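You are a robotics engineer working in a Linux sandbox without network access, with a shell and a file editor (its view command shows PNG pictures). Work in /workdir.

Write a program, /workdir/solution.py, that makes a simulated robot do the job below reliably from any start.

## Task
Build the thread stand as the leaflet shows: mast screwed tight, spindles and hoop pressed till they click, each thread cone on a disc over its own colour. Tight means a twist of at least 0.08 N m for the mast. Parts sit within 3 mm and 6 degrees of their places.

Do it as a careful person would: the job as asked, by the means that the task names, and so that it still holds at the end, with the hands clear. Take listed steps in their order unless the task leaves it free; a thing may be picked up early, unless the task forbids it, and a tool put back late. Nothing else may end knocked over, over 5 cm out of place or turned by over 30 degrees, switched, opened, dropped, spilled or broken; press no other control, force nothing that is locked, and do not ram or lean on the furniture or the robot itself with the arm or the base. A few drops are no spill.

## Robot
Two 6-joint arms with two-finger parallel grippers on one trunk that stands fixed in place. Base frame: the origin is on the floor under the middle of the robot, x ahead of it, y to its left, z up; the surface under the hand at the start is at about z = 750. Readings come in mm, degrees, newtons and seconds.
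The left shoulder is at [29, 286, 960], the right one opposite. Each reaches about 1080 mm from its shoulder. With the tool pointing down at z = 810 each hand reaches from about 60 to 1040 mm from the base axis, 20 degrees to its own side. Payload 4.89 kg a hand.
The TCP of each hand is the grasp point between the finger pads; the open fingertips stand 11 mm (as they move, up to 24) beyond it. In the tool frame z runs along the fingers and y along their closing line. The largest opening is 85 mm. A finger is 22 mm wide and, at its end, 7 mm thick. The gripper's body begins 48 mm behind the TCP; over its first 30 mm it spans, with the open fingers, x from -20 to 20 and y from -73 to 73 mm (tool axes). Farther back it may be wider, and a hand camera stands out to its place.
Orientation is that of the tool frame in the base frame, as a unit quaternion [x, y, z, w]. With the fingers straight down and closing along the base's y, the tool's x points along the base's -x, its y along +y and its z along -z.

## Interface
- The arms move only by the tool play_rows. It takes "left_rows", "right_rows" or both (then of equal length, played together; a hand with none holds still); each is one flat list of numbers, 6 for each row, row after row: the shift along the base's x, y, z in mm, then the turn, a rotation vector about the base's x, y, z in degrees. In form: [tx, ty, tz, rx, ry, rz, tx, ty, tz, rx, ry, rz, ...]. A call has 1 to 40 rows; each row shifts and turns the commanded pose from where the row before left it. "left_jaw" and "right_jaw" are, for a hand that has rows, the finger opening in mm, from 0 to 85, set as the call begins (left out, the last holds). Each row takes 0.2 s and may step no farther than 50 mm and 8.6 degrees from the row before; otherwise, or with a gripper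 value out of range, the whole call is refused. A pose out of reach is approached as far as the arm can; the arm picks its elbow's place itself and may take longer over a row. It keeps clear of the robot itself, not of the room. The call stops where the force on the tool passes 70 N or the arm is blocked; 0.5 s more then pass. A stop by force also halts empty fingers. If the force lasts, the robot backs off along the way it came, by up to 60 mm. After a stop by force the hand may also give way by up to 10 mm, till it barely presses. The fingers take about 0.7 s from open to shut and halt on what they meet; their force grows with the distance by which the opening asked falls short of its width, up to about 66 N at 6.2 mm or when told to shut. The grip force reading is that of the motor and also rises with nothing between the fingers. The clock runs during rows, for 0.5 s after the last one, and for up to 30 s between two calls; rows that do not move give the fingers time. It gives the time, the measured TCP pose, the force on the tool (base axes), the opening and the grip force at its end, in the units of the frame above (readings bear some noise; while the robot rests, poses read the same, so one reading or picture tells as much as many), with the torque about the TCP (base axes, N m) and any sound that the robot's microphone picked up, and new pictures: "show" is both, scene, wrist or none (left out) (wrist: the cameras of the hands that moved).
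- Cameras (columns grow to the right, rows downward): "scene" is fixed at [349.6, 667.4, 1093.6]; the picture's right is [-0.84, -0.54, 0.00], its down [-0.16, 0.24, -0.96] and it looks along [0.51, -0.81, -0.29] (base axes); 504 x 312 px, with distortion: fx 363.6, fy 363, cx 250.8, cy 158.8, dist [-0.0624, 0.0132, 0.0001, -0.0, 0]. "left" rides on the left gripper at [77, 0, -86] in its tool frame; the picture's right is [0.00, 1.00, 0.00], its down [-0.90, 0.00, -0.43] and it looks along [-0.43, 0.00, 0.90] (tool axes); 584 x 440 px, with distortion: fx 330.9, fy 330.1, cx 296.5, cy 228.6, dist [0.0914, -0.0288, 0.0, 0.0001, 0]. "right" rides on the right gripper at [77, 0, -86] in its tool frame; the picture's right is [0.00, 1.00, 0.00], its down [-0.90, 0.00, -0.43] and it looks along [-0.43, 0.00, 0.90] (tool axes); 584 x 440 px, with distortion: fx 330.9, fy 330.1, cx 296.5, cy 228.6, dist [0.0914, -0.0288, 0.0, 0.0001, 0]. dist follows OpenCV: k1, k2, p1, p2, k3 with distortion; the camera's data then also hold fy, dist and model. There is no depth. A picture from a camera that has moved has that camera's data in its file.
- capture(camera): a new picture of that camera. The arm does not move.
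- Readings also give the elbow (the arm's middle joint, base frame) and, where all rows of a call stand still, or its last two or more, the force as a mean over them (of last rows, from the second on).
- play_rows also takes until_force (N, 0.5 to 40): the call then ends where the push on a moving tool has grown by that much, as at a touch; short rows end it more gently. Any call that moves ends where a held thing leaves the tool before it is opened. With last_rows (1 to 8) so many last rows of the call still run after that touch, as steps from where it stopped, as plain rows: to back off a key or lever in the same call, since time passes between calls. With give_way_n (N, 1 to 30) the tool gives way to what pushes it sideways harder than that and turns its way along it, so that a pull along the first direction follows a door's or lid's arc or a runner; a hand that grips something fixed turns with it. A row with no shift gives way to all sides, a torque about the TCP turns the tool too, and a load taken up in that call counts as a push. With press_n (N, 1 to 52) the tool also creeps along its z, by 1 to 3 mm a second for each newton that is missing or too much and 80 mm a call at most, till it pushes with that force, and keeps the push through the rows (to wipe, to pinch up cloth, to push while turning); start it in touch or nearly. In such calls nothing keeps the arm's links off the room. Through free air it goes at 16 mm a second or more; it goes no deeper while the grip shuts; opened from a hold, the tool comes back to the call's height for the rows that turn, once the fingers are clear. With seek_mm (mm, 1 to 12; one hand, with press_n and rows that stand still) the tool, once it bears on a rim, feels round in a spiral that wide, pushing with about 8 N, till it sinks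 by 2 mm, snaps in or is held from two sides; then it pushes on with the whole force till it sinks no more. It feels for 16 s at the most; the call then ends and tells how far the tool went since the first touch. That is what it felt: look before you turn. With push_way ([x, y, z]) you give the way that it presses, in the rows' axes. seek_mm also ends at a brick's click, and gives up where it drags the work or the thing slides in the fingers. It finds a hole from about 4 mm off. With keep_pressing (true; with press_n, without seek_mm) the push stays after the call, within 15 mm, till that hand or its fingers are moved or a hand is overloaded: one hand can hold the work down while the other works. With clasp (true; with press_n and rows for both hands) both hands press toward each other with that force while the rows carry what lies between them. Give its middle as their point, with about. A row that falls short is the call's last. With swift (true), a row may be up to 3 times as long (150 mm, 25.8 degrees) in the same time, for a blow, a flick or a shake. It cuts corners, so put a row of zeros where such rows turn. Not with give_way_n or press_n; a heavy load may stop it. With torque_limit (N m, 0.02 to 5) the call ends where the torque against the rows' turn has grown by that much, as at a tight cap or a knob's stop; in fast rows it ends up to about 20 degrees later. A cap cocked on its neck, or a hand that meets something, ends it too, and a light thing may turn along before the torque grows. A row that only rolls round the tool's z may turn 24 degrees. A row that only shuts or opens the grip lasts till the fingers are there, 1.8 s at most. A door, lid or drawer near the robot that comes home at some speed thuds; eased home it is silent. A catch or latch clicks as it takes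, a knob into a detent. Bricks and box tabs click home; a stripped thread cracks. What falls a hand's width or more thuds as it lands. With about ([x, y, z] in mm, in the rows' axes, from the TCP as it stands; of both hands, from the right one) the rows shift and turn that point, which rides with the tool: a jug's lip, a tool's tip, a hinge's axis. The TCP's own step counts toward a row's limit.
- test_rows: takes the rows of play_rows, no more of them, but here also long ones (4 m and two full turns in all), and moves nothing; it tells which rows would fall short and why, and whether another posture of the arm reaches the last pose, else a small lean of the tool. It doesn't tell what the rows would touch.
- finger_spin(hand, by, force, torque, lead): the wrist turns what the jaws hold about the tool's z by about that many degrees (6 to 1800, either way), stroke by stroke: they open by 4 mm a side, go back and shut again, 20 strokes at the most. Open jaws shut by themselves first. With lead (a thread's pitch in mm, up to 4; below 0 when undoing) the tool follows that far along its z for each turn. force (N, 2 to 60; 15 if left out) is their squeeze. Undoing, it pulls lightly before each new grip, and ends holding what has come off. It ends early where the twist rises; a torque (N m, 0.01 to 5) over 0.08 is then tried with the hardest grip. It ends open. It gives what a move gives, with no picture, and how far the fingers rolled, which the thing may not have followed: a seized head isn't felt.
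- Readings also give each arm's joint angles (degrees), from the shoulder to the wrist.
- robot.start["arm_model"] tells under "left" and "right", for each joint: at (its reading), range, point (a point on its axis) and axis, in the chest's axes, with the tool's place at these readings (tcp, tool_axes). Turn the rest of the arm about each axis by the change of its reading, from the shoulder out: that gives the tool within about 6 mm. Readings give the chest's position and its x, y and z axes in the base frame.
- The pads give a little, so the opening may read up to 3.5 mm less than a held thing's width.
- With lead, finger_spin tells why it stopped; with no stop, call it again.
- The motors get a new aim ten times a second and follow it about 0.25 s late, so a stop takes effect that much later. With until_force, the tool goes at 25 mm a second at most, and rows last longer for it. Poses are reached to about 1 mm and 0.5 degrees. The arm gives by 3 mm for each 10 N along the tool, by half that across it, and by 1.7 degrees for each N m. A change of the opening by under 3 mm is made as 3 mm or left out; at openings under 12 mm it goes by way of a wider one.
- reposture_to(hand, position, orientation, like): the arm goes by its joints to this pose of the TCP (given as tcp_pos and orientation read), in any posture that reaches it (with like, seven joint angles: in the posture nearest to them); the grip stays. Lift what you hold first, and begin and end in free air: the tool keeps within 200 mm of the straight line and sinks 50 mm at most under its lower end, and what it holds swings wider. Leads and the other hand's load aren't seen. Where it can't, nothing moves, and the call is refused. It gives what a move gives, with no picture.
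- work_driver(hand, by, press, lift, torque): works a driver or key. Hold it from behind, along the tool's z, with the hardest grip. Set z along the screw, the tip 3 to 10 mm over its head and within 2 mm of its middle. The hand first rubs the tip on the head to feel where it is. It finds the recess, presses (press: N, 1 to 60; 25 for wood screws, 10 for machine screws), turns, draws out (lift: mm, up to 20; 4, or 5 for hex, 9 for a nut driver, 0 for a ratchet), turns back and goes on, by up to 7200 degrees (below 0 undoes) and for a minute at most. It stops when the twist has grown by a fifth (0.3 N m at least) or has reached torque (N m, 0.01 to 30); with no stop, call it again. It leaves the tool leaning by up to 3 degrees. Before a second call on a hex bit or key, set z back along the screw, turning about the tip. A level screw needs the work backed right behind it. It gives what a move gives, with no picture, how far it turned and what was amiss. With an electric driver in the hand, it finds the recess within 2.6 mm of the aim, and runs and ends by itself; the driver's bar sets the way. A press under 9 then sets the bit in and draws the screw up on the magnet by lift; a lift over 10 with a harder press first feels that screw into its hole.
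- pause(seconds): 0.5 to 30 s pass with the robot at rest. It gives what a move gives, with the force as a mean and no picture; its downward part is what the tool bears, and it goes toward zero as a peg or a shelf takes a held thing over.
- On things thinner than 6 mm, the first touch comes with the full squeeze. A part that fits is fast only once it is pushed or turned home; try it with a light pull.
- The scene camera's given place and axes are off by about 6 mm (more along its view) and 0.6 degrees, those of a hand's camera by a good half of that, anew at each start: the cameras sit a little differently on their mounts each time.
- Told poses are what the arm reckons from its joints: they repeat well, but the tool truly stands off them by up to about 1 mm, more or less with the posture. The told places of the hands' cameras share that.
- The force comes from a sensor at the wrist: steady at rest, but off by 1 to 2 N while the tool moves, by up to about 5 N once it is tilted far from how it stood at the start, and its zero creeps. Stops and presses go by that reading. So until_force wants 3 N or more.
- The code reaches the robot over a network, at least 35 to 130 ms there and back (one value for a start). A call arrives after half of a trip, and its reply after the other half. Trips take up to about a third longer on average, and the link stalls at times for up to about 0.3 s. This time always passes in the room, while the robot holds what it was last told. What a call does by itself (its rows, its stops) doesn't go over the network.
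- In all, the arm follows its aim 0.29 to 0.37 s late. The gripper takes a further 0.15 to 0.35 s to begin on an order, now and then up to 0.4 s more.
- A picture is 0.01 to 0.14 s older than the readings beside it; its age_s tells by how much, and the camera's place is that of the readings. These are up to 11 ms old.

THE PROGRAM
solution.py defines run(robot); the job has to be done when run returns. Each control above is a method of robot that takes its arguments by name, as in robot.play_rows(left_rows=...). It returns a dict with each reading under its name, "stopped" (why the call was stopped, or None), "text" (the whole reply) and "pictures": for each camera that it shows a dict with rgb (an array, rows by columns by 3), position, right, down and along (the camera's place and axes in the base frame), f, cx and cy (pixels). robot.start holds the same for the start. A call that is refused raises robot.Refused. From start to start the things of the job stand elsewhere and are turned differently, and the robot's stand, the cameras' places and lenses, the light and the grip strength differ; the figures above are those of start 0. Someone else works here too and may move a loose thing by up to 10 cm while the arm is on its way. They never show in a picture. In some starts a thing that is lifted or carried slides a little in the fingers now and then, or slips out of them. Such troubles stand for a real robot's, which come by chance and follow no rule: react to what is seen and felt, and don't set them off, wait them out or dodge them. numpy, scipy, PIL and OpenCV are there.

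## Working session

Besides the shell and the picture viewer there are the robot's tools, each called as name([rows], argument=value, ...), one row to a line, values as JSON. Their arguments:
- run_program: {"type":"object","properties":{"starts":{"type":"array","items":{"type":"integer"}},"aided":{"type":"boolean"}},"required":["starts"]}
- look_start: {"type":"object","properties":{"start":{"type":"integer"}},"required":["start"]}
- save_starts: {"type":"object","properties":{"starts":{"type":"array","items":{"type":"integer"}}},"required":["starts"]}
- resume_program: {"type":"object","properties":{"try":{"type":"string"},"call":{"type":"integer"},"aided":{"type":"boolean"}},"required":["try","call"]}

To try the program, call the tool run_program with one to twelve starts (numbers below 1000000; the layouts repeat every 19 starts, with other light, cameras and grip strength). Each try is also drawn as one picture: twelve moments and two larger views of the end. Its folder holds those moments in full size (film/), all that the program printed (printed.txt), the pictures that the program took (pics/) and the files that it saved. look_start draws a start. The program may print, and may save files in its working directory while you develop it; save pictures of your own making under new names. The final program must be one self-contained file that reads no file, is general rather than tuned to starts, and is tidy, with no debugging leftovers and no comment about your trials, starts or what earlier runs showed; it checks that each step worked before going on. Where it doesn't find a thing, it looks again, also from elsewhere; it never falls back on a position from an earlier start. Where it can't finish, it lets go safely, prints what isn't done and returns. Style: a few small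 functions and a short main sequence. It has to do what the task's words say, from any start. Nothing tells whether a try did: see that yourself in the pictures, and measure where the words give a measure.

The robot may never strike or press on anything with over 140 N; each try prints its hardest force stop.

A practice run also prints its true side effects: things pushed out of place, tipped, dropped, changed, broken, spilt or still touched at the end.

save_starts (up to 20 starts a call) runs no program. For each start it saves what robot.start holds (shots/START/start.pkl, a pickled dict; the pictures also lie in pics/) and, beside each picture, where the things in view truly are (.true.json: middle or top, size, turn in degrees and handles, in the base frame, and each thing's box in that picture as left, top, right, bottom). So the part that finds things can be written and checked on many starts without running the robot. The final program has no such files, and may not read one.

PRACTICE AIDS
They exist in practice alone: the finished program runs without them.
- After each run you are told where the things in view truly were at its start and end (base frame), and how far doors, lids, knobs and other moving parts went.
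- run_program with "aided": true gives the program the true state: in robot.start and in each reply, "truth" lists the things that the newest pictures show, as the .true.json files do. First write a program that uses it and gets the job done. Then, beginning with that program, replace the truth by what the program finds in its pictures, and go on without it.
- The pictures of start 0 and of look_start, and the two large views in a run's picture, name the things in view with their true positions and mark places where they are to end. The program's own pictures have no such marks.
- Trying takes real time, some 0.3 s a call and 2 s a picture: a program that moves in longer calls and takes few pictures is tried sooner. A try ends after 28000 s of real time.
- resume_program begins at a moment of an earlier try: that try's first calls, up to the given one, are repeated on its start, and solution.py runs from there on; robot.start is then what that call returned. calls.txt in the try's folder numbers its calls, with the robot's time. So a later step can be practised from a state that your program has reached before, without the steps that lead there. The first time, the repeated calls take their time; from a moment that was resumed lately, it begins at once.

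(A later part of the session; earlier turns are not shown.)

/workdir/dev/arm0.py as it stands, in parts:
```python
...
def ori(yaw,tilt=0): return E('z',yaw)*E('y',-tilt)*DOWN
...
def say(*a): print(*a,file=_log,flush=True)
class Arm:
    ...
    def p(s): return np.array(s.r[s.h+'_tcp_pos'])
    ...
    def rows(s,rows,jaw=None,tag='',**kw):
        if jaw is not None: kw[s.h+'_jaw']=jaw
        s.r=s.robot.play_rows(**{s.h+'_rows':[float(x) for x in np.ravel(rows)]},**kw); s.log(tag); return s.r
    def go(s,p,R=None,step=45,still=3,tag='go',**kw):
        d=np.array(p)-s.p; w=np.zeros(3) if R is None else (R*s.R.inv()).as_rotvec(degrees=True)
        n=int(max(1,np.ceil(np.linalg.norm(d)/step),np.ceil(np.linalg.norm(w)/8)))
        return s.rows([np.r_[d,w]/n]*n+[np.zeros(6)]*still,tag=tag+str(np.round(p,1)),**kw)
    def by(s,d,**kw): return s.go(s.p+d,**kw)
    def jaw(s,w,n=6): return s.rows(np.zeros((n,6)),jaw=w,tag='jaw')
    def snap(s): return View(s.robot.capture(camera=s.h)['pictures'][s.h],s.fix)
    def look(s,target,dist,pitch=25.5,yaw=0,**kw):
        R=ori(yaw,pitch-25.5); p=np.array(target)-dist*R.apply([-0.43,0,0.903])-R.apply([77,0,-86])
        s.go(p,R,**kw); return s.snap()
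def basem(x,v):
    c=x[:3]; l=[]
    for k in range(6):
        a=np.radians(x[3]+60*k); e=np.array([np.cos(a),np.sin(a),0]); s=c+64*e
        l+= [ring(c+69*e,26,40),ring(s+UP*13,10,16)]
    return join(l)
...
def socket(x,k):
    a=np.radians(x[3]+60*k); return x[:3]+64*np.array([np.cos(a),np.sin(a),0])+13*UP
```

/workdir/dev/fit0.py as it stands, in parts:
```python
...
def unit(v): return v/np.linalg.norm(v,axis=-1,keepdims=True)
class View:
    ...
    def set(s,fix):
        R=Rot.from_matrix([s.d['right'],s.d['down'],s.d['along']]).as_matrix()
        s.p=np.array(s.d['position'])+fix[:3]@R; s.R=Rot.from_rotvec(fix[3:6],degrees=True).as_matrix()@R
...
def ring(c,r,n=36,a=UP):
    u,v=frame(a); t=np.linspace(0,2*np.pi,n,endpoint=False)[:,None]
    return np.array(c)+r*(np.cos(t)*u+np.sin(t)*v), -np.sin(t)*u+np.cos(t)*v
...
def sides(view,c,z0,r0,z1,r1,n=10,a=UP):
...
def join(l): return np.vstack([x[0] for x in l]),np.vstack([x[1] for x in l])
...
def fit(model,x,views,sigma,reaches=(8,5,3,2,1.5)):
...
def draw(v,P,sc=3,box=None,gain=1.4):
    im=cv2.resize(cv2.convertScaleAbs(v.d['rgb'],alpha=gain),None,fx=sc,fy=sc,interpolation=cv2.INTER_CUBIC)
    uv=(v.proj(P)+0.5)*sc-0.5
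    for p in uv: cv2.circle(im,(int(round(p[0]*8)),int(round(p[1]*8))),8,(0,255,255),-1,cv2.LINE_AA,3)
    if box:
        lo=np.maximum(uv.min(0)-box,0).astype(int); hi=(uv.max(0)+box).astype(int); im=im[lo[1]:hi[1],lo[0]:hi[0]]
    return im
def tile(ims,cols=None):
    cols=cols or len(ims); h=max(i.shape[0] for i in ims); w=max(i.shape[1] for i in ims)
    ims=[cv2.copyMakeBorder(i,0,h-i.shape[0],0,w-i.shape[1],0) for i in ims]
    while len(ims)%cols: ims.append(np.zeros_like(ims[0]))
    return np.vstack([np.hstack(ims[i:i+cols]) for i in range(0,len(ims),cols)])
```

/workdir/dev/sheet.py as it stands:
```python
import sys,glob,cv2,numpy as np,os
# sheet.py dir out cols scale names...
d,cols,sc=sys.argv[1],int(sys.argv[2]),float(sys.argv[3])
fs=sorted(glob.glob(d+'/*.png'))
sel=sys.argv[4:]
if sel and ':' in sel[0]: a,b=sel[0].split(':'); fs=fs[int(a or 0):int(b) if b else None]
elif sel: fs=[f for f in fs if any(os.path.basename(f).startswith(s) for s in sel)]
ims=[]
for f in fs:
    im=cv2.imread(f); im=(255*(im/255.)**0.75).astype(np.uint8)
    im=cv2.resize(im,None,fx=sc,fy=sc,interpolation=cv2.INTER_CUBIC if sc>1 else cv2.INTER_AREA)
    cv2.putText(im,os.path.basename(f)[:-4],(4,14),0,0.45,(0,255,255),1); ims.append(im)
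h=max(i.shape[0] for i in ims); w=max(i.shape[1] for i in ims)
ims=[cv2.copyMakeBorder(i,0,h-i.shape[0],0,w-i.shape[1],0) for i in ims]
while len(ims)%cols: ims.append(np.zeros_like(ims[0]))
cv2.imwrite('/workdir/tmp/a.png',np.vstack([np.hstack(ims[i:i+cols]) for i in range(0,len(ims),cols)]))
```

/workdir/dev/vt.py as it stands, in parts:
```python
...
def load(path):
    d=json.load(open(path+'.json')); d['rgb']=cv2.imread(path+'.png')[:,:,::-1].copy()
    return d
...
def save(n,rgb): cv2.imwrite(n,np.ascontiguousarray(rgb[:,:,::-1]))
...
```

```bash
cd /workdir; d=$(ls -d runs/*/ | tail -1); cat $d/log.txt | cut -c1-260
```

```text
go[ 800 -251 1020] r t=68 [ 800.1 -251.2 1019.7] F [-1.0, 0.7, -0.6] M [-0.1, -0.13, -0.02] w 40.3 0.0 
go[ 885.7 -251.3  973. ] r t=70 [ 885.3 -250.9  972.2] F [-0.7, 0.0, -0.5] M [-0.02, -0.1, 0.0] w 40.3 0.1 
go[ 884.4 -251.3  922.8] r t=72 [ 884.6 -251.6  923.7] F [-0.9, -0.2, 0.1] M [0.03, -0.12, 0.03] w 40.3 0.1 
go[ 884.4 -251.3  922.8] r t=73 [ 884.4 -251.7  922.6] F [-0.3, -0.2, -0.4] M [0.02, -0.04, 0.02] w 40.3 0.0 
jaw r t=76 [ 884.4 -251.7  922.6] F [-0.3, 0.2, -0.4] M [0.0, -0.06, 0.02] w 16.1 65.4 
go[ 884.4 -251.7  972.6] r t=78 [ 884.5 -251.3  972.9] F [-0.2, 0.3, -1.7] M [-0.05, -0.04, -0.01] w 16.1 66.0 
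go[699.6 -35.  975.6] r t=80 [699.8 -35.  975.3] F [-0.5, -0.4, -1.7] M [0.04, -0.09, 0.01] w 16.1 65.4 
go[699.6 -35.  955.6] r t=82 [699.9 -35.1 956.1] F [-0.4, 0.0, -1.4] M [-0.01, -0.06, 0.02] w 16.1 65.8 
go[699.6 -35.  953.6] r t=84 [699.5 -34.2 953.5] F [-0.6, 0.1, -1.5] M [-0.03, -0.09, 0.02] w 16.1 66.0 
touch[699.5 -34.2 933.5] r t=85 [699.7 -34.2 950.5] F [-0.1, 0.0, 0.2] M [0.02, -0.07, 0.02] w 16.1 65.6 ['stopped in row 3 (right hand): the force on the tool changed by as much as was asked; the commanded pose now l']
bottom [701.  -33.8 785.9]
wait r t=86 [699.7 -34.2 950.5] F [0.0, 0.1, 0.0] M [0.0, -0.07, 0.02] w 16.1 65.5 
jaw r t=88 [699.7 -34.3 950.5] F [-0.2, -0.4, -0.2] M [0.04, -0.02, 0.03] w 22.4 0.1 
go[700.9 -34.6 945.9] r t=90 [701.  -35.  945.8] F [-0.5, 0.1, -0.6] M [-0.01, -0.08, 0.0] w 22.4 0.1 
spin r t=154 [699.8 -34.2 942. ] F [-0.6, 0.1, -0.1] M [-0.01, -0.07, 0.0] w 24.4 0.1 ['fingers rolled: 1030.0', 'strokes: 7']
: [[1.0, 0.0, 0.0], [0.0, 1.0, 0.0], [0.0, 0.0, 1.0]]
fingers rolled: 1030.0
strokes: 7
spin r t=216 [700.1 -34.5 939.8] F [-0.6, 1.0, 0.3] M [-0.13, -0.06, 0.0] w 24.4 0.1 ['fingers rolled: 900.0', 'strokes: 6']
: [[1.0, 0.0, 0.0], [0.0, 1.0, 0.0], [0.0, 0.0, 1.0]]
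fingers rolled: 900.0
strokes: 6
spin r t=259 [700.1 -34.4 938.8] F [-0.8, 0.6, -0.4] M [-0.07, -0.1, -0.01] w 24.4 0.0 ['fingers rolled: 228.0', 'strokes: 5', 'stopped: the twist at the wrist rose to the torque asked for']
: [[1.0, 0.0, 0.0], [0.0, 1.0, 0.0], [0.0, 0.0, 1.0]]
fingers rolled: 228.0
strokes: 5
stopped: the twist at the wrist rose to the torque asked for
jaw r t=262 [700.1 -34.4 938.8] F [-0.8, 0.7, -0.4] M [-0.09, -0.09, -0.01] w 40.3 0.0 
go[ 700.1  -34.4 1008.8] r t=263 [ 699.8  -34.5 1009.2] F [-0.5, 0.5, -0.1] M [-0.07, -0.07, -0.01] w 40.3 0.0 
266.9003789424896
go[ 765.7 -201.1 1012. ] r t=268 [ 765.9 -201.5 1011.9] F [-0.6, 0.9, 0.5] M [-0.13, -0.07, 0.0] w 29.6 0.0 
go[ 765.7 -201.1  892. ] r t=270 [ 765.4 -200.8  892.3] F [-0.7, 0.5, 0.0] M [-0.08, -0.09, 0.02] w 29.6 0.0 
go[ 765.7 -201.1  850. ] r t=272 [ 765.8 -201.6  850.1] F [-0.7, 0.6, 0.6] M [-0.09, -0.09, 0.01] w 29.6 0.1 
go[ 765.7 -201.1  850. ] r t=273 [ 766.2 -200.3  850.1] F [-0.5, 0.6, 0.3] M [-0.1, -0.07, 0.0] w 29.6 0.2 
jaw r t=275 [ 766.2 -200.4  850.1] F [-0.6, 0.5, 0.3] M [-0.07, -0.08, 0.0] w 8.1 66.1 
go[ 766.2 -200.4  980.1] r t=278 [ 765.5 -200.8  979.7] F [-0.8, 0.2, -0.4] M [-0.03, -0.11, 0.0] w 8.1 65.8 
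go[ 696.   -98.4 1015. ] r t=280 [ 696.4  -97.8 1015. ] F [-0.9, -0.2, -0.4] M [0.05, -0.14, 0.0] w 8.1 65.7 
go[696.5 -97.7 883.1] r t=282 [696.5 -97.8 883. ] F [-1.0, 0.7, -0.1] M [-0.1, -0.14, 0.01] w 8.1 65.6 
go[696.5 -97.7 867.1] r t=284 [696.5 -97.6 867.3] F [-0.8, 0.9, 0.3] M [-0.14, -0.1, 0.01] w 8.1 66.0 
go[696.5 -97.7 866.1] r t=285 [696.5 -97.9 866.3] F [-0.9, 0.8, 0.4] M [-0.13, -0.12, 0.0] w 8.1 66.0 
touch[696.5 -97.9 846.3] r t=287 [696.4 -97.5 860.3] F [-0.5, 1.2, -1.8] M [0.03, 0.0, 0.0] w 8.1 65.3 ['stopped in row 6 (right hand): the force on the tool changed by as much as was asked; the commanded pose now l']
tip [-0.09  0.21 -2.8 ]
press15 r t=289 [696.1 -97.4 858.6] F [-4.4, 0.7, 14.3] M [-0.18, 0.21, 0.01] w 8.1 65.2 
tip [-0.39  0.31 -4.5 ]
press30 r t=292 [696.4 -97.1 853.9] F [-9.2, 0.4, 28.4] M [-0.13, 0.2, 0.0] w 8.1 66.3 ['heard: snap']
tip [-0.09  0.61 -9.2 ]
press50 r t=294 [697.6 -95.7 831. ] F [-7.1, 2.2, 36.0] M [0.0, 0.23, -0.02] w 8.1 65.2 
tip [  1.11   2.01 -32.1 ]
pull[697.6 -95.7 834. ] r t=295 [697.7 -95.9 831. ] F [0.5, 4.4, -1.3] M [0.14, -0.14, -0.01] w 8.1 66.2 ['stopped in row 2 (right hand): the force on the tool changed by as much as was asked; the commanded pose now l']
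jaw r t=297 [696.2 -98.3 831.2] F [-0.1, 0.4, 0.1] M [-0.06, -0.01, 0.0] w 23.9 0.1 
go[ 696.   -98.4 1015. ] r t=300 [ 695.8  -98.2 1015. ] F [-0.4, 0.4, -0.6] M [-0.06, -0.05, -0.01] w 23.9 0.0 
go[ 765.7 -251.1 1012. ] r t=302 [ 766.8 -251.1 1011.7] F [-0.6, 0.6, 0.0] M [-0.08, -0.07, -0.01] w 29.9 0.1 
go[ 765.7 -251.1  892. ] r t=304 [ 765.  -251.1  892.2] F [-0.1, 0.5, 0.5] M [-0.08, -0.01, 0.01] w 29.9 0.0 
go[ 765.7 -251.1  850. ] r t=306 [ 765.6 -250.9  849.7] F [-0.7, -0.3, 0.3] M [0.02, -0.1, 0.0] w 29.9 0.0 
go[ 765.7 -251.1  850. ] r t=307 [ 765.6 -250.9  849.8] F [-1.0, -0.1, 0.1] M [0.0, -0.14, 0.0] w 29.9 0.0 
jaw r t=310 [ 765.6 -250.9  849.7] F [-0.8, -0.2, 0.1] M [0.02, -0.1, 0.01] w 8.1 65.4 
go[ 765.6 -250.9  979.7] r t=312 [ 765.6 -251.2  980.8] F [-1.1, 0.8, -0.5] M [-0.12, -0.14, -0.01] w 8.1 66.0 
go[ 643.2  -62.3 1015. ] r t=315 [ 643.7  -62.1 1014.8] F [-0.3, 0.0, 0.2] M [-0.01, -0.05, 0.0] w 8.1 65.4 
go[643.1 -62.1 882.7] r t=317 [642.7 -62.5 883. ] F [-0.5, 0.6, 0.3] M [-0.09, -0.05, 0.0] w 8.1 66.0 
go[643.1 -62.1 866.7] r t=319 [643.7 -61.8 866.4] F [-1.1, 0.5, 0.4] M [-0.07, -0.15, 0.0] w 8.1 65.4 
go[643.1 -62.1 865.7] r t=321 [642.9 -62.3 865.2] F [-1.1, 0.4, -0.2] M [-0.06, -0.14, 0.01] w 8.1 65.8 
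touch[642.9 -62.3 845.2] r t=322 [642.4 -61.3 860.1] F [0.0, 0.6, -2.5] M [0.0, -0.09, 0.0] w 8.1 66.0 ['stopped in row 5 (right hand): the force on the tool changed by as much as was asked; the commanded pose now l']
tip [-0.68  0.75 -2.6 ]
press15 r t=324 [642.9 -61.5 858.2] F [-3.9, 0.9, 14.5] M [-0.1, 0.25, 0.0] w 8.1 66.0 
tip [-0.18  0.55 -4.5 ]
press30 r t=327 [643.  -61.1 853.5] F [-7.8, 0.7, 30.6] M [-0.21, 0.25, 0.0] w 8.1 65.9 ['heard: snap']
tip [-0.08  0.95 -9.2 ]
press50 r t=329 [643.3 -59.8 831.7] F [-7.7, 3.4, 35.7] M [-0.04, 0.23, -0.02] w 8.1 65.7 
tip [  0.22   2.25 -31.  ]
pull[643.3 -59.8 834.7] r t=330 [643.2 -60.1 831.8] F [0.1, 3.7, -0.9] M [0.2, -0.12, -0.02] w 8.1 66.3 ['stopped in row 2 (right hand): the force on the tool changed by as much as was asked; the commanded pose now l']
jaw r t=333 [643.5 -62.1 831.8] F [-0.4, 0.9, 0.2] M [-0.15, -0.05, -0.01] w 23.9 0.1 
go[ 643.2  -62.3 1015. ] r t=335 [ 642.2  -62.1 1014.3] F [-0.3, 0.5, 0.0] M [-0.08, -0.04, 0.0] w 23.9 0.1 
379.02673602104187
```

```bash
cd /workdir; ls runs/006_start0/pics/*.png | xargs -n1 basename | tr '\n' ' '; cat > dev/m4.py <<'EOF'
import sys,glob; sys.path.insert(0,'dev')
from vt import load,save,grid
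from arm0 import *
fix=np.array([-0.15,-2.35,5.2,-0.17,-0.07,0.12])
fs=sorted(glob.glob('runs/006_start0/pics/*_right.png'))[1:]
def mast(x,v):
    c=x[:3]; a=unit(np.array([x[3],x[4],1]))
    return join([sides(v,c,-150,7.9,-30,7.9,20,a),ring(c,7.9,20,a),ring(c+a*11.3,3,8,a)])
ims=[]
for f,z in zip(fs[:7],[957,954.5,954,954,950,947,945]):
    v=View(load(f[:-4]),fix)
    x,e,q=fit(mast,[700.9,-34.6,z,0,0],[v],np.array([.3,1,5,.01,.01]),(10,7,5,3,2,1.5)); print(f[-13:],x[:3],x[3:5]*170,e,q)
    ims.append(draw(v,mast(x,v)[0],1.6,40))
save('tmp/b.png',tile(ims))
EOF
python3 dev/m4.py; python3 dev/sheet.py runs/006_start0/pics 3 0.9 9:15
```

```text
037_right.png 037_scene.png 050_right.png 053_right.png 055_right.png 058_right.png 061_right.png 064_right.png 067_right.png 072_right.png 077_right.png 079_right.png 084_right.png 090_right.png 094_right.png 097_right.png 102_right.png 104_right.png 109_right.png 115_right.png 119_right.png 050_right.png [702.54 -34.89 955.74] [ 3.55 -1.14] 0.2051727200747786 0.9344262295081968
053_right.png [702.29 -34.31 953.06] [ 1.92 -0.27] 0.2778234938284146 0.8461538461538461
055_right.png [701.94 -34.24 953.25] [ 2.23 -0.14] 0.26445273860058693 0.8870967741935484
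058_right.png [700.56 -34.59 954.16] [-0.01 -0.26] 0.16296109728887692 0.9047619047619048
061_right.png [701.01 -34.59 950.31] [0.45 0.21] 0.16349055413026398 0.8709677419354839
064_right.png [700.97 -34.35 947.02] [ 0.04 -0.14] 0.17405012573495662 0.864406779661017
067_right.png [700.81 -35.23 946.78] [ 0.13 -0.05] 0.14824217545271576 0.8888888888888888
```

View /workdir/tmp/a.png

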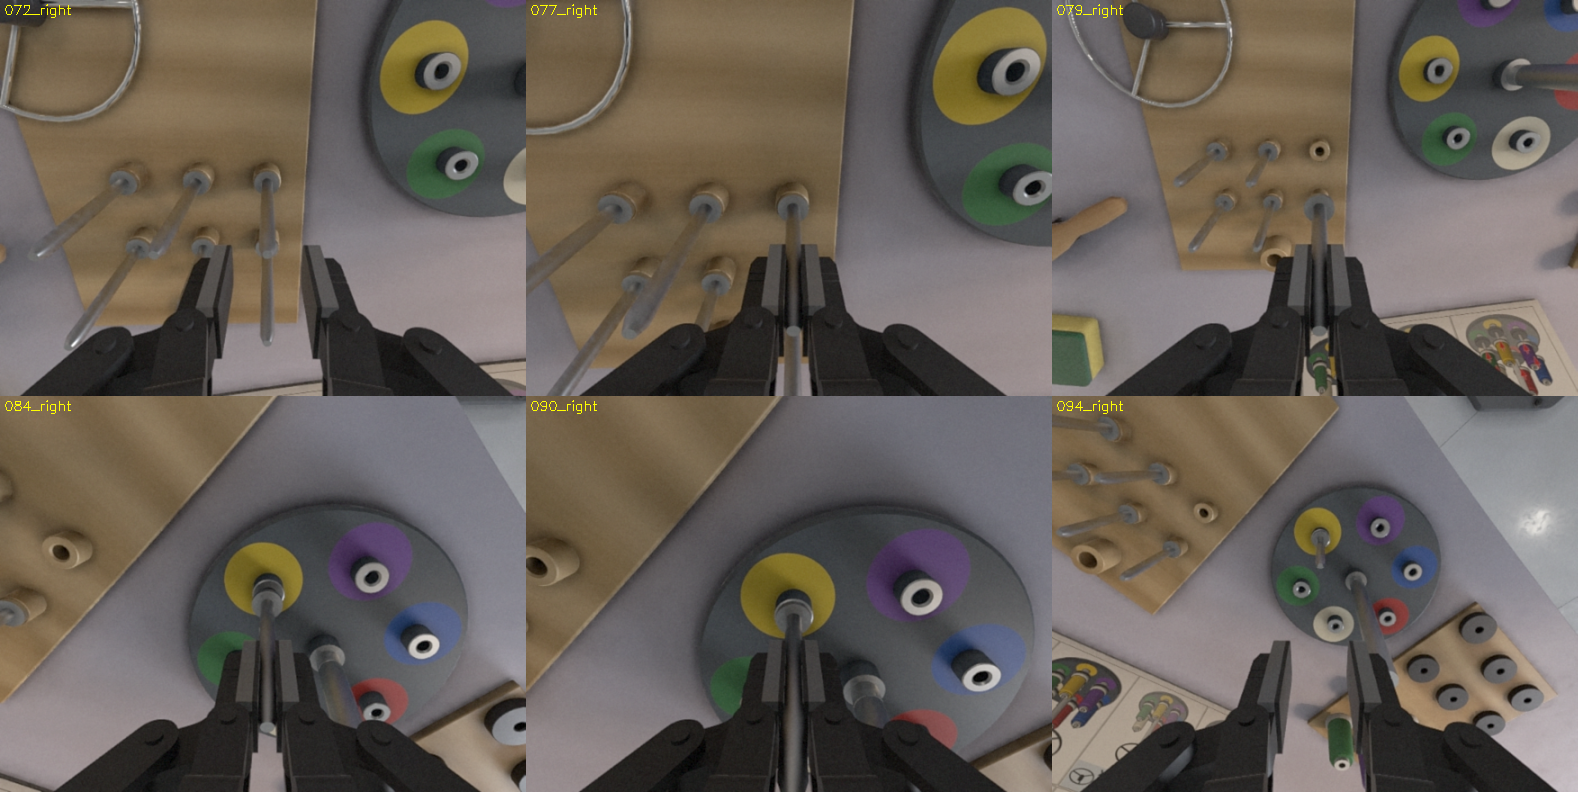

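View /workdir/tmp/b.png

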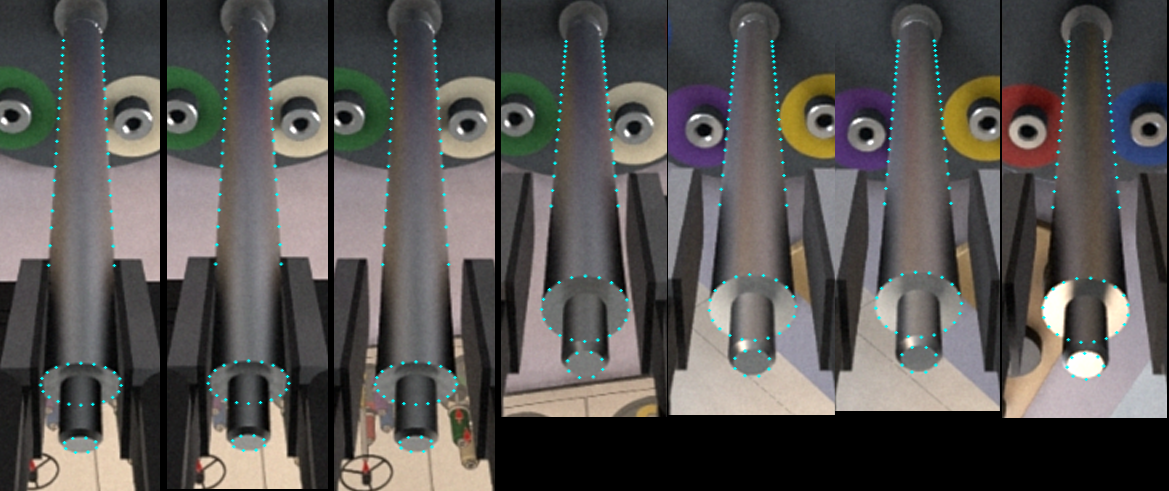

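```bash
cd /workdir; cat > solution.py <<'EOF'
import sys; sys.path.insert(0,'/workdir/dev')
from arm0 import *
def run(robot):
    t0=time.time()
    A=Arm(robot,'right'); A.fix=np.array([-0.15,-2.35,5.2,-0.17,-0.07,0.12])
    A.go([620,-400,1050],ori(0))
    L=Arm(robot,'left'); L.go([650,100,1060],ori(0),still=0)
    vs=[L.look([700,-34,770],350,25.5,y) for y in (-90,0,90)]
    def m(x,v):
        v.set(x[:6]); return basem(x[6:],v)
    x,e,q=fit(m,[0]*6+[700,-34,762,-34],vs,np.array([3]*3+[.4]*3+[10,10,.1,5]),(10,8,5,3,2,1.5)); say('cal',x,e,q)
    L.fix=x[:6]; B=x[6:]; err=B[:3]-[700,-34,762]
    L.look([760,200,770],330,15,0); L.look([840,200,790],230,45,0); L.look([840,200,790],230,45,-60)
    d=np.array([650,200,758.])+err*[1,1,0]; R=ori(0)
    L.go(d+[0,0,90],R,jaw=56); L.snap(); L.go(d+[0,0,23.5],R,step=20); L.go(d+[0,0,23.5],R); L.jaw(0); off=L.p-d; L.snap()
    L.by([0,0,150]); L.snap()
    t=socket(B,4); R=ori((B[3]+240+180-40+180)%360-180); top=t+[0,0,93]
    L.go(top+off+[-60,40,40],R); L.go(top+off+[0,0,10],R); L.go(top+off+[0,0,5],R); L.snap()
    L.by([0,0,-15],step=3,until_force=5,still=0,tag='touch'); say('disc bottom',L.p-off-top)
    if not L.r['stopped']:
        L.go([L.p[0],L.p[1],top[2]-43],step=5,until_force=5,still=0,tag='slide'); say('disc bottom',L.p-off-top)
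    L.snap(); L.jaw(56); L.by([0,0,100]); L.snap()
    c=np.array([877,200,758.])+err*[1,1,0]; R0=ori(0)
    L.go([650,100,950],R0,still=0); L.go(c+[0,0,130],R0,jaw=52); L.snap(); L.go(c+[0,0,58],R0,step=20); L.go(c+[0,0,58],R0); L.jaw(0); off=L.p-c; L.snap()
    L.by([0,0,130]); L.snap()
    L.go(top+off+[-60,100,20],R,still=0);L.go(top+off+[0,0,10],R); L.go(top+off+[0,0,5],R); L.snap()
    L.by([0,0,-95],step=5,until_force=5,still=0,tag='touch'); say('cone bottom',L.p-off-t)
    L.snap(); L.jaw(52); L.by([0,0,100]); L.snap(); L.go([560,400,1100],ori(0))
    h=np.array([659.9,-340.8,758]); R=ori(0); A.r=L.r
    A.go(h+[0,0,110],R,jaw=45); A.snap(); A.go(h+[0,0,33],R,step=20); A.go(h+[0,0,33],R); A.jaw(0); off=A.p-h; A.snap()
    A.by([0,0,240]); A.snap()
    top=np.array([700.9,-34.6,958.2]); A.go(top+off+[0,0,20],R); A.go(top+off+[0,0,4],R); A.snap()
    A.by([0,0,-20],step=2,until_force=6,still=0,tag='touch'); say('hub',A.p-off-top)
    for f in (10,20,30,40):
        A.rows(np.zeros((6,6)),press_n=f,tag='press%d'%f); say('hub',A.p-off-top)
        if 'heard' in A.r['text']: break
    A.snap(); A.by([0,0,3],step=1,until_force=4,still=0,tag='pull'); A.jaw(45); A.by([0,0,60]); A.snap()
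    say(time.time()-t0)
EOF
```

```text
(no output)
```

resume_program(try="006_start0", call=71)

```text
start 0: the program ran to its end; ended at 412 s after 72 calls; force stops 0; side effects: stand base on the floor; stand mast on the floor; picture: runs/007_start0/film.png
truly, at the start (base frame, mm): thread stand base middle [826.0, -34.0, 768.0], turned -79.0 degrees; cone disc middle [650.0, 268.0, 763.0], turned -90.0 degrees; purple thread cone middle [877.0, 200.0, 792.0], turned -90.0 degrees; cone disc middle [650.0, 200.0, 763.0], turned -90.0 degrees; yellow thread cone middle [805.0, 268.0, 792.0], turned -90.0 degrees; cone disc middle [635.0, 126.0, 763.0], turned 176.0 degrees; green thread cone middle [877.0, 132.0, 792.0], turned -90.0 degrees; cone disc middle [712.0, 277.0, 763.0], turned -155.0 degrees; cream thread cone middle [805.0, 132.0, 792.0], turned -90.0 degrees; cone disc middle [722.0, 200.0, 763.0], turned -90.0 degrees; red thread cone middle [860.0, 283.0, 792.0], turned 86.0 degrees; cone disc middle [722.0, 132.0, 763.0], turned -90.0 degrees; blue thread cone middle [805.0, 200.0, 792.0], turned -90.0 degrees; spindle middle [765.0, -200.0, 813.0], turned -90.0 degrees; spindle middle [765.0, -250.0, 813.0], turned -90.0 degrees; spindle middle [765.0, -300.0, 813.0], turned -90.0 degrees
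truly, at the end (base frame, mm): thread stand base middle [703.0, -291.0, 87.0], turned 104.0 degrees; cone disc middle [650.0, 268.0, 763.0], turned -90.0 degrees; purple thread cone middle [642.0, -63.0, 795.0], turned -101.0 degrees; cone disc middle [640.0, -60.0, 755.0], turned -116.0 degrees; yellow thread cone middle [805.0, 268.0, 792.0], turned -90.0 degrees; cone disc middle [635.0, 126.0, 763.0], turned 176.0 degrees; green thread cone middle [877.0, 132.0, 792.0], turned -90.0 degrees; cone disc middle [712.0, 277.0, 763.0], turned -155.0 degrees; cream thread cone middle [805.0, 132.0, 792.0], turned -90.0 degrees; cone disc middle [722.0, 200.0, 763.0], turned -90.0 degrees; red thread cone middle [860.0, 283.0, 792.0], turned 86.0 degrees; cone disc middle [722.0, 132.0, 763.0], turned -90.0 degrees; blue thread cone middle [805.0, 200.0, 792.0], turned -90.0 degrees; spindle middle [813.0, -388.0, 757.0], turned -84.0 degrees; spindle middle [836.0, -127.0, 814.0], turned -120.0 degrees; spindle middle [798.0, -164.0, 814.0], turned -125.0 degrees
```

```bash
cd /workdir; d=$(ls -d runs/*/ | tail -1); grep -v '^go' $d/log.txt | cut -c1-150; ls $d/pics/*.png | xargs -n1 basename | tr '\n' ' '
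```

```text
cal [  1.63   0.51   6.03   0.04   0.06   3.52 699.91 -35.18 762.   -31.26] 0.33694769719467954 0.7941176470588235
jaw l t=333 [649.6 198.5 781.2] F [-0.3, 0.3, 0.8] M [-0.03, -0.04, 0.01] w 42.1 64.2 
touch[643.4 -66.2 881.9] l t=344 [643.8 -66.8 881.2] F [-0.5, 0.6, -0.2] M [-0.09, -0.07, 0.02] w 42.1 64.1 
disc bottom [  0.31  -0.52 -10.  ]
slide[643.8 -66.8 825. ] l t=347 [643.8 -66.9 825.4] F [-0.1, -0.5, -0.2] M [0.05, -0.01, 0.01] w 42.1 63.4 
disc bottom [  0.31  -0.62 -65.8 ]
jaw l t=349 [643.9 -66.9 825.2] F [0.1, 0.1, -0.1] M [-0.01, 0.01, 0.01] w 56.4 0.0 
jaw l t=361 [877.4 198.8 816. ] F [-0.3, 0.7, 0.4] M [-0.1, -0.02, 0.02] w 34.3 65.9 
touch[644.8 -65.3 836.1] l t=373 [644.7 -65.8 836. ] F [-0.1, 0.3, -0.3] M [-0.04, -0.03, 0.01] w 34.3 66.3 
cone bottom [0.41 0.18 3.  ]
jaw l t=375 [644.7 -65.8 836. ] F [-0.6, 0.1, 0.3] M [-0.01, -0.09, 0.01] w 52.0 0.0 
jaw r t=389 [ 659.8 -341.1  790.9] F [-0.6, 0.6, 0.1] M [-0.09, -0.08, 0.01] w 0.0 52.9 
touch[701.  -34.6 975.2] r t=398 [700.9 -34.9 974.6] F [-0.9, 0.4, 0.2] M [-0.07, -0.12, 0.0] w 0.0 52.8 
hub [  0.1   0.  -16.5]
press10 r t=400 [701.  -34.8 950.8] F [-0.7, 0.9, 1.0] M [-0.13, -0.08, 0.02] w 0.0 53.0 
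hub [  0.2   0.1 -40.3]
press20 r t=402 [701.  -34.8 916.2] F [-0.8, 1.0, 0.5] M [-0.15, -0.09, 0.01] w 0.0 53.2 
hub [  0.2   0.1 -74.9]
press30 r t=404 [701.2 -34.9 880.4] F [-0.8, 0.4, 0.5] M [-0.07, -0.1, 0.02] w 0.0 53.0 
hub [   0.4    0.  -110.7]
press40 r t=406 [701.2 -34.6 843.9] F [-1.0, 0.9, 0.6] M [-0.15, -0.14, 0.01] w 0.0 53.2 
hub [   0.4    0.3 -147.2]
pull[701.2 -34.6 846.9] r t=407 [701.4 -34.9 847.4] F [-0.7, 0.6, -0.3] M [-0.09, -0.09, -0.01] w 0.0 52.8 
jaw r t=410 [701.4 -34.9 847.4] F [-0.7, 0.5, -0.3] M [-0.08, -0.1, 0.0] w 45.2 0.1 
208.72347044944763
096_left.png 099_left.png 101_left.png 103_left.png 105_left.png 107_left.png 110_left.png 114_left.png 116_left.png 120_left.png 124_left.png 127_left.png 130_left.png 134_left.png 136_left.png 141_left.png 143_left.png 146_left.png 149_right.png 154_right.png 156_right.png 159_right.png 166_right.png 170_right.png 
```

```bash
cd /workdir; head -12 runs/007_start0/log.txt | cut -c1-170; tail -5 runs/007_start0/calls.txt; sed -n '92,99p' runs/007_start0/calls.txt; ls runs/007_start0/film runs/007_start0/pics | head -22 | tr '\n' ' '; python3 dev/sheet.py runs/007_start0/pics 4 0.7 0:8
```

```text
go[ 620 -400 1050] r t=298 [ 619.  -403.  1048.9] F [-0.7, 0.6, -23.3] M [0.1, 0.01, 0.0] w 8.1 65.6 
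go[ 650  100 1060] l t=301 [ 649.9  101.1 1060.4] F [0.0, 0.1, 0.2] M [-0.01, 0.0, 0.0] w 85.3 0.0 
go[ 700.    39.5 1000. ] l t=306 [ 700.5   38.8 1000.2] F [-0.3, 0.1, 0.2] M [-0.01, -0.05, 0.01] w 85.3 0.1 
go[ 626.5  -34.  1000. ] l t=310 [ 626.2  -34.5 1000. ] F [0.2, 0.3, 0.2] M [-0.04, 0.03, 0.02] w 85.3 0.2 
go[ 700.  -107.5 1000. ] l t=313 [ 699.7 -107.3  999.5] F [-0.4, 0.3, 0.1] M [-0.04, -0.05, 0.02] w 85.3 0.1 
cal [  1.63   0.51   6.03   0.04   0.06   3.52 699.91 -35.18 762.   -31.26] 0.33694769719467954 0.7941176470588235
go[734.8 200.  990.3] l t=319 [733.6 200.6 990.7] F [-1.0, 0.0, 0.2] M [0.0, -0.14, -0.01] w 85.3 0.0 ['heard: pop, thud']
go[778.7 200.  897.4] l t=322 [779.2 199.9 897.3] F [0.4, -0.1, 1.3] M [-0.01, 0.1, 0.02] w 85.3 0.0 
go[809.4 253.1 897.4] l t=324 [809.3 252.2 897. ] F [-0.4, -0.4, 1.1] M [0.11, -0.03, 0.05] w 85.3 0.0 
go[649.9 198.8 848. ] l t=327 [650.1 199.4 848.4] F [-0.4, -0.3, 0.3] M [0.05, -0.06, 0.0] w 56.4 0.1 
go[649.9 198.8 781.5] l t=330 [650.  198.5 782. ] F [-0.2, 0.3, 0.5] M [-0.04, -0.02, 0.01] w 56.4 0.1 
go[649.9 198.8 781.5] l t=331 [649.6 198.6 781. ] F [0.0, 0.5, 0.6] M [-0.07, 0.0, 0.01] w 56.4 0.0 
139 406.1 s capture
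140 407.4 s play_rows
141 409.8 s play_rows
142 411.4 s play_rows
143 411.5 s capture
92 336.4 s play_rows
93 336.4 s capture
94 338.9 s play_rows
95 340.6 s play_rows
96 342.0 s play_rows
97 342.0 s capture
98 343.7 s play_rows
99 346.8 s play_rows
runs/007_start0/film: 00_62s.png 01_68s.png 02_80s.png 03_86s.png 04_216s.png 05_259s.png 06_292s.png 07_310s.png 08_347s.png 09_365s.png 10_406s.png 11_412s.png  runs/007_start0/pics: 096_left.json 096_left.png 099_left.json 099_left.png 101_left.json 101_left.png 103_left.json 
```

View /workdir/tmp/a.png

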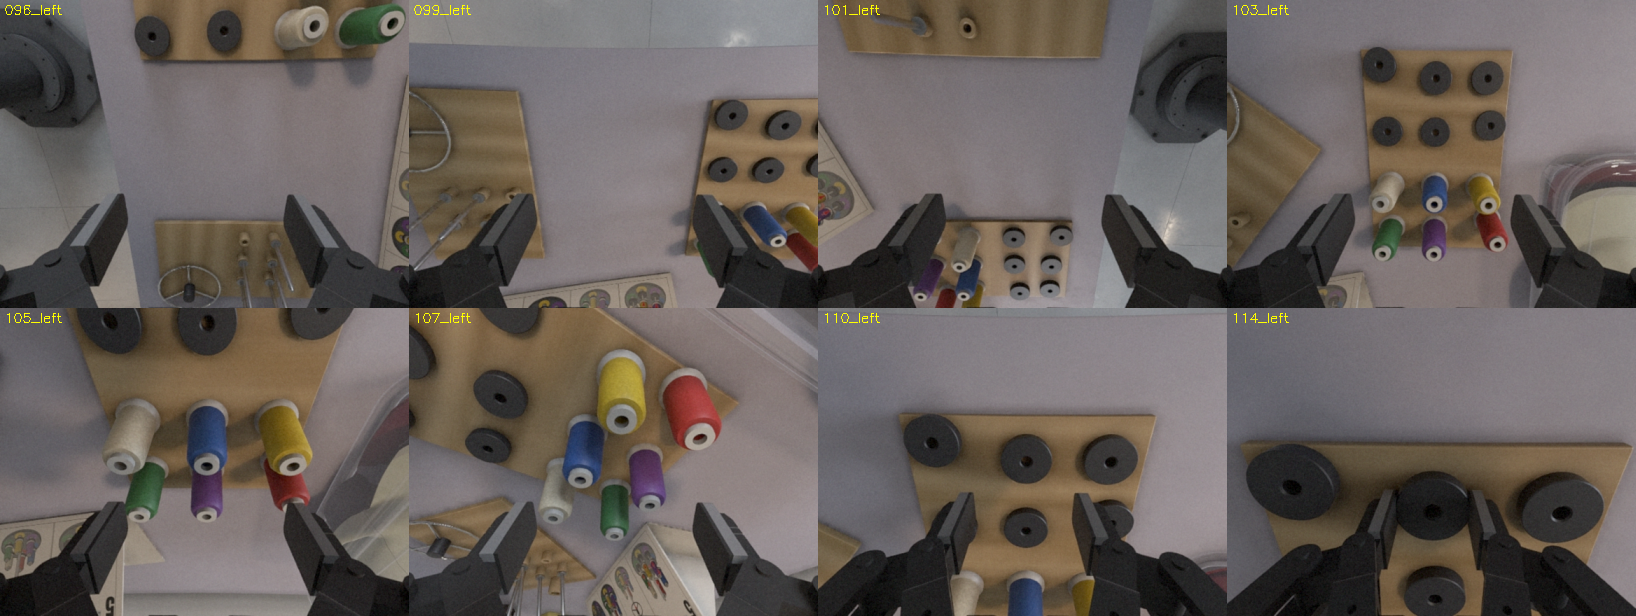

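```bash
cd /workdir; tail -1 runs/006_start0/calls.txt
```

```text
97 334.9 s capture
```

resume_program(try="006_start0", call=97)

```text
start 0: the program ran to its end; ended at 448 s after 72 calls; force stops 0; side effects: none; picture: runs/008_start0/film.png
truly, at the start (base frame, mm): thread stand base middle [826.0, -34.0, 768.0], turned -79.0 degrees; cone disc middle [650.0, 268.0, 763.0], turned -90.0 degrees; purple thread cone middle [877.0, 200.0, 792.0], turned -90.0 degrees; cone disc middle [650.0, 200.0, 763.0], turned -90.0 degrees; yellow thread cone middle [805.0, 268.0, 792.0], turned -90.0 degrees; cone disc middle [635.0, 126.0, 763.0], turned 176.0 degrees; green thread cone middle [877.0, 132.0, 792.0], turned -90.0 degrees; cone disc middle [712.0, 277.0, 763.0], turned -155.0 degrees; cream thread cone middle [805.0, 132.0, 792.0], turned -90.0 degrees; cone disc middle [722.0, 200.0, 763.0], turned -90.0 degrees; red thread cone middle [860.0, 283.0, 792.0], turned 86.0 degrees; cone disc middle [722.0, 132.0, 763.0], turned -90.0 degrees; blue thread cone middle [805.0, 200.0, 792.0], turned -90.0 degrees; spindle middle [765.0, -200.0, 813.0], turned -90.0 degrees; spindle middle [765.0, -250.0, 813.0], turned -90.0 degrees; spindle middle [765.0, -300.0, 813.0], turned -90.0 degrees
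truly, at the end (base frame, mm): thread stand base middle [700.0, -34.0, 768.0], turned -34.0 degrees; cone disc middle [650.0, 268.0, 763.0], turned -90.0 degrees; purple thread cone middle [642.0, -62.0, 826.0], turned -104.0 degrees; cone disc middle [642.0, -62.0, 786.0], turned -106.0 degrees; yellow thread cone middle [805.0, 268.0, 792.0], turned -90.0 degrees; cone disc middle [635.0, 126.0, 763.0], turned 176.0 degrees; green thread cone middle [877.0, 132.0, 792.0], turned -90.0 degrees; cone disc middle [712.0, 277.0, 763.0], turned -155.0 degrees; cream thread cone middle [805.0, 132.0, 792.0], turned -90.0 degrees; cone disc middle [722.0, 200.0, 763.0], turned -90.0 degrees; red thread cone middle [860.0, 283.0, 792.0], turned 86.0 degrees; cone disc middle [722.0, 132.0, 763.0], turned -90.0 degrees; blue thread cone middle [805.0, 200.0, 792.0], turned -90.0 degrees; spindle middle [695.0, -98.0, 817.0], turned -44.0 degrees; spindle middle [642.0, -61.0, 817.0], turned -24.0 degrees; spindle middle [765.0, -300.0, 813.0], turned -90.0 degrees
```

```bash
cd /workdir; d=$(ls -d runs/*/ | tail -1); grep -v '^go' $d/log.txt | cut -c1-150; ls $d/pics/*.png | xargs -n1 basename | tr '\n' ' '
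```

```text
cal [  0.75   1.41  -3.52   0.07   0.03   0.34 699.64 -33.21 762.   -34.35] 0.16353641393647966 0.9620653319283456
jaw l t=372 [649.7 200.8 781.4] F [-0.2, -0.1, 0.6] M [0.02, -0.04, 0.02] w 42.1 64.0 
touch[641.8 -60.9 881.5] l t=382 [641.5 -60.9 881.8] F [-0.5, 0.3, 0.1] M [-0.05, -0.09, 0.01] w 42.1 64.0 
disc bottom [-0.51  0.   -9.6 ]
slide[641.5 -60.9 825. ] l t=385 [642.3 -60.9 825. ] F [0.2, -0.2, 0.5] M [0.02, 0.03, 0.02] w 42.1 64.2 
disc bottom [  0.29   0.   -66.4 ]
jaw l t=387 [642.3 -60.9 825.1] F [-0.1, 0.2, 0.5] M [-0.04, -0.02, 0.01] w 56.4 0.0 
jaw l t=399 [877.3 200.6 816. ] F [-0.6, 0.1, 0.5] M [-0.03, -0.05, 0.02] w 34.3 65.6 
touch[642.7 -61.3 835.8] l t=411 [642.9 -61.3 848.9] F [-0.3, 0.1, 0.6] M [-0.06, -0.08, 0.01] w 34.3 66.3 ['stopped in row 19 (left hand): the force 
cone bottom [ 0.29 -0.2  15.9 ]
jaw l t=413 [642.9 -61.3 848.9] F [-0.2, 0.2, -0.1] M [-0.04, -0.03, 0.01] w 52.0 0.1 
jaw r t=427 [ 659.7 -341.   791. ] F [-0.9, 0.5, 0.5] M [-0.09, -0.1, 0.01] w 23.9 65.3 
touch[700.5 -34.5 975.4] r t=436 [699.9 -34.5 990. ] F [-0.5, 0.5, -0.7] M [-0.08, -0.02, 0.0] w 23.9 66.0 ['stopped in row 6 (right hand): the force 
hub [-0.8  0.3 -1.2]
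press10 r t=438 [699.4 -34.3 982. ] F [-7.1, 0.5, 7.8] M [-0.2, -0.08, 0.0] w 23.9 65.9 
hub [-1.3  0.5 -9.2]
press20 r t=439 [699.4 -34.3 981.9] F [-8.3, -0.4, 19.8] M [-0.22, 0.06, 0.01] w 23.9 65.8 
hub [-1.3  0.5 -9.3]
press30 r t=441 [699.3 -34.4 981.7] F [-6.4, 0.1, 29.2] M [-0.12, 0.01, 0.02] w 23.9 65.7 
hub [-1.4  0.4 -9.5]
press40 r t=443 [700.2 -34.1 978.2] F [-8.8, -2.0, 38.3] M [-0.02, -0.02, 0.01] w 23.9 65.7 
hub [ -0.5   0.7 -13. ]
pull[700.2 -34.1 981.2] r t=444 [700.2 -34.1 978.6] F [-1.7, 0.6, 2.5] M [0.02, -0.13, 0.01] w 23.9 65.4 ['stopped in row 2 (right hand): the force on
jaw r t=446 [700.3 -34.2 978. ] F [-0.7, 0.1, 0.4] M [-0.04, -0.1, 0.02] w 44.7 0.0 
191.26843929290771
122_right.png 127_left.png 129_left.png 131_left.png 133_left.png 135_left.png 137_left.png 140_left.png 144_left.png 146_left.png 150_left.png 153_left.png 157_left.png 160_left.png 164_left.png 166_left.png 170_left.png 173_left.png 176_left.png 179_right.png 183_right.png 185_right.png 189_right.png 195_right.png 199_right.png 
```

```bash
cd /workdir; python3 dev/sheet.py runs/008_start0/pics 4 0.75 144 150 157 164 170 176 179 183 185 189 195 199
```

```text
(no output)
```

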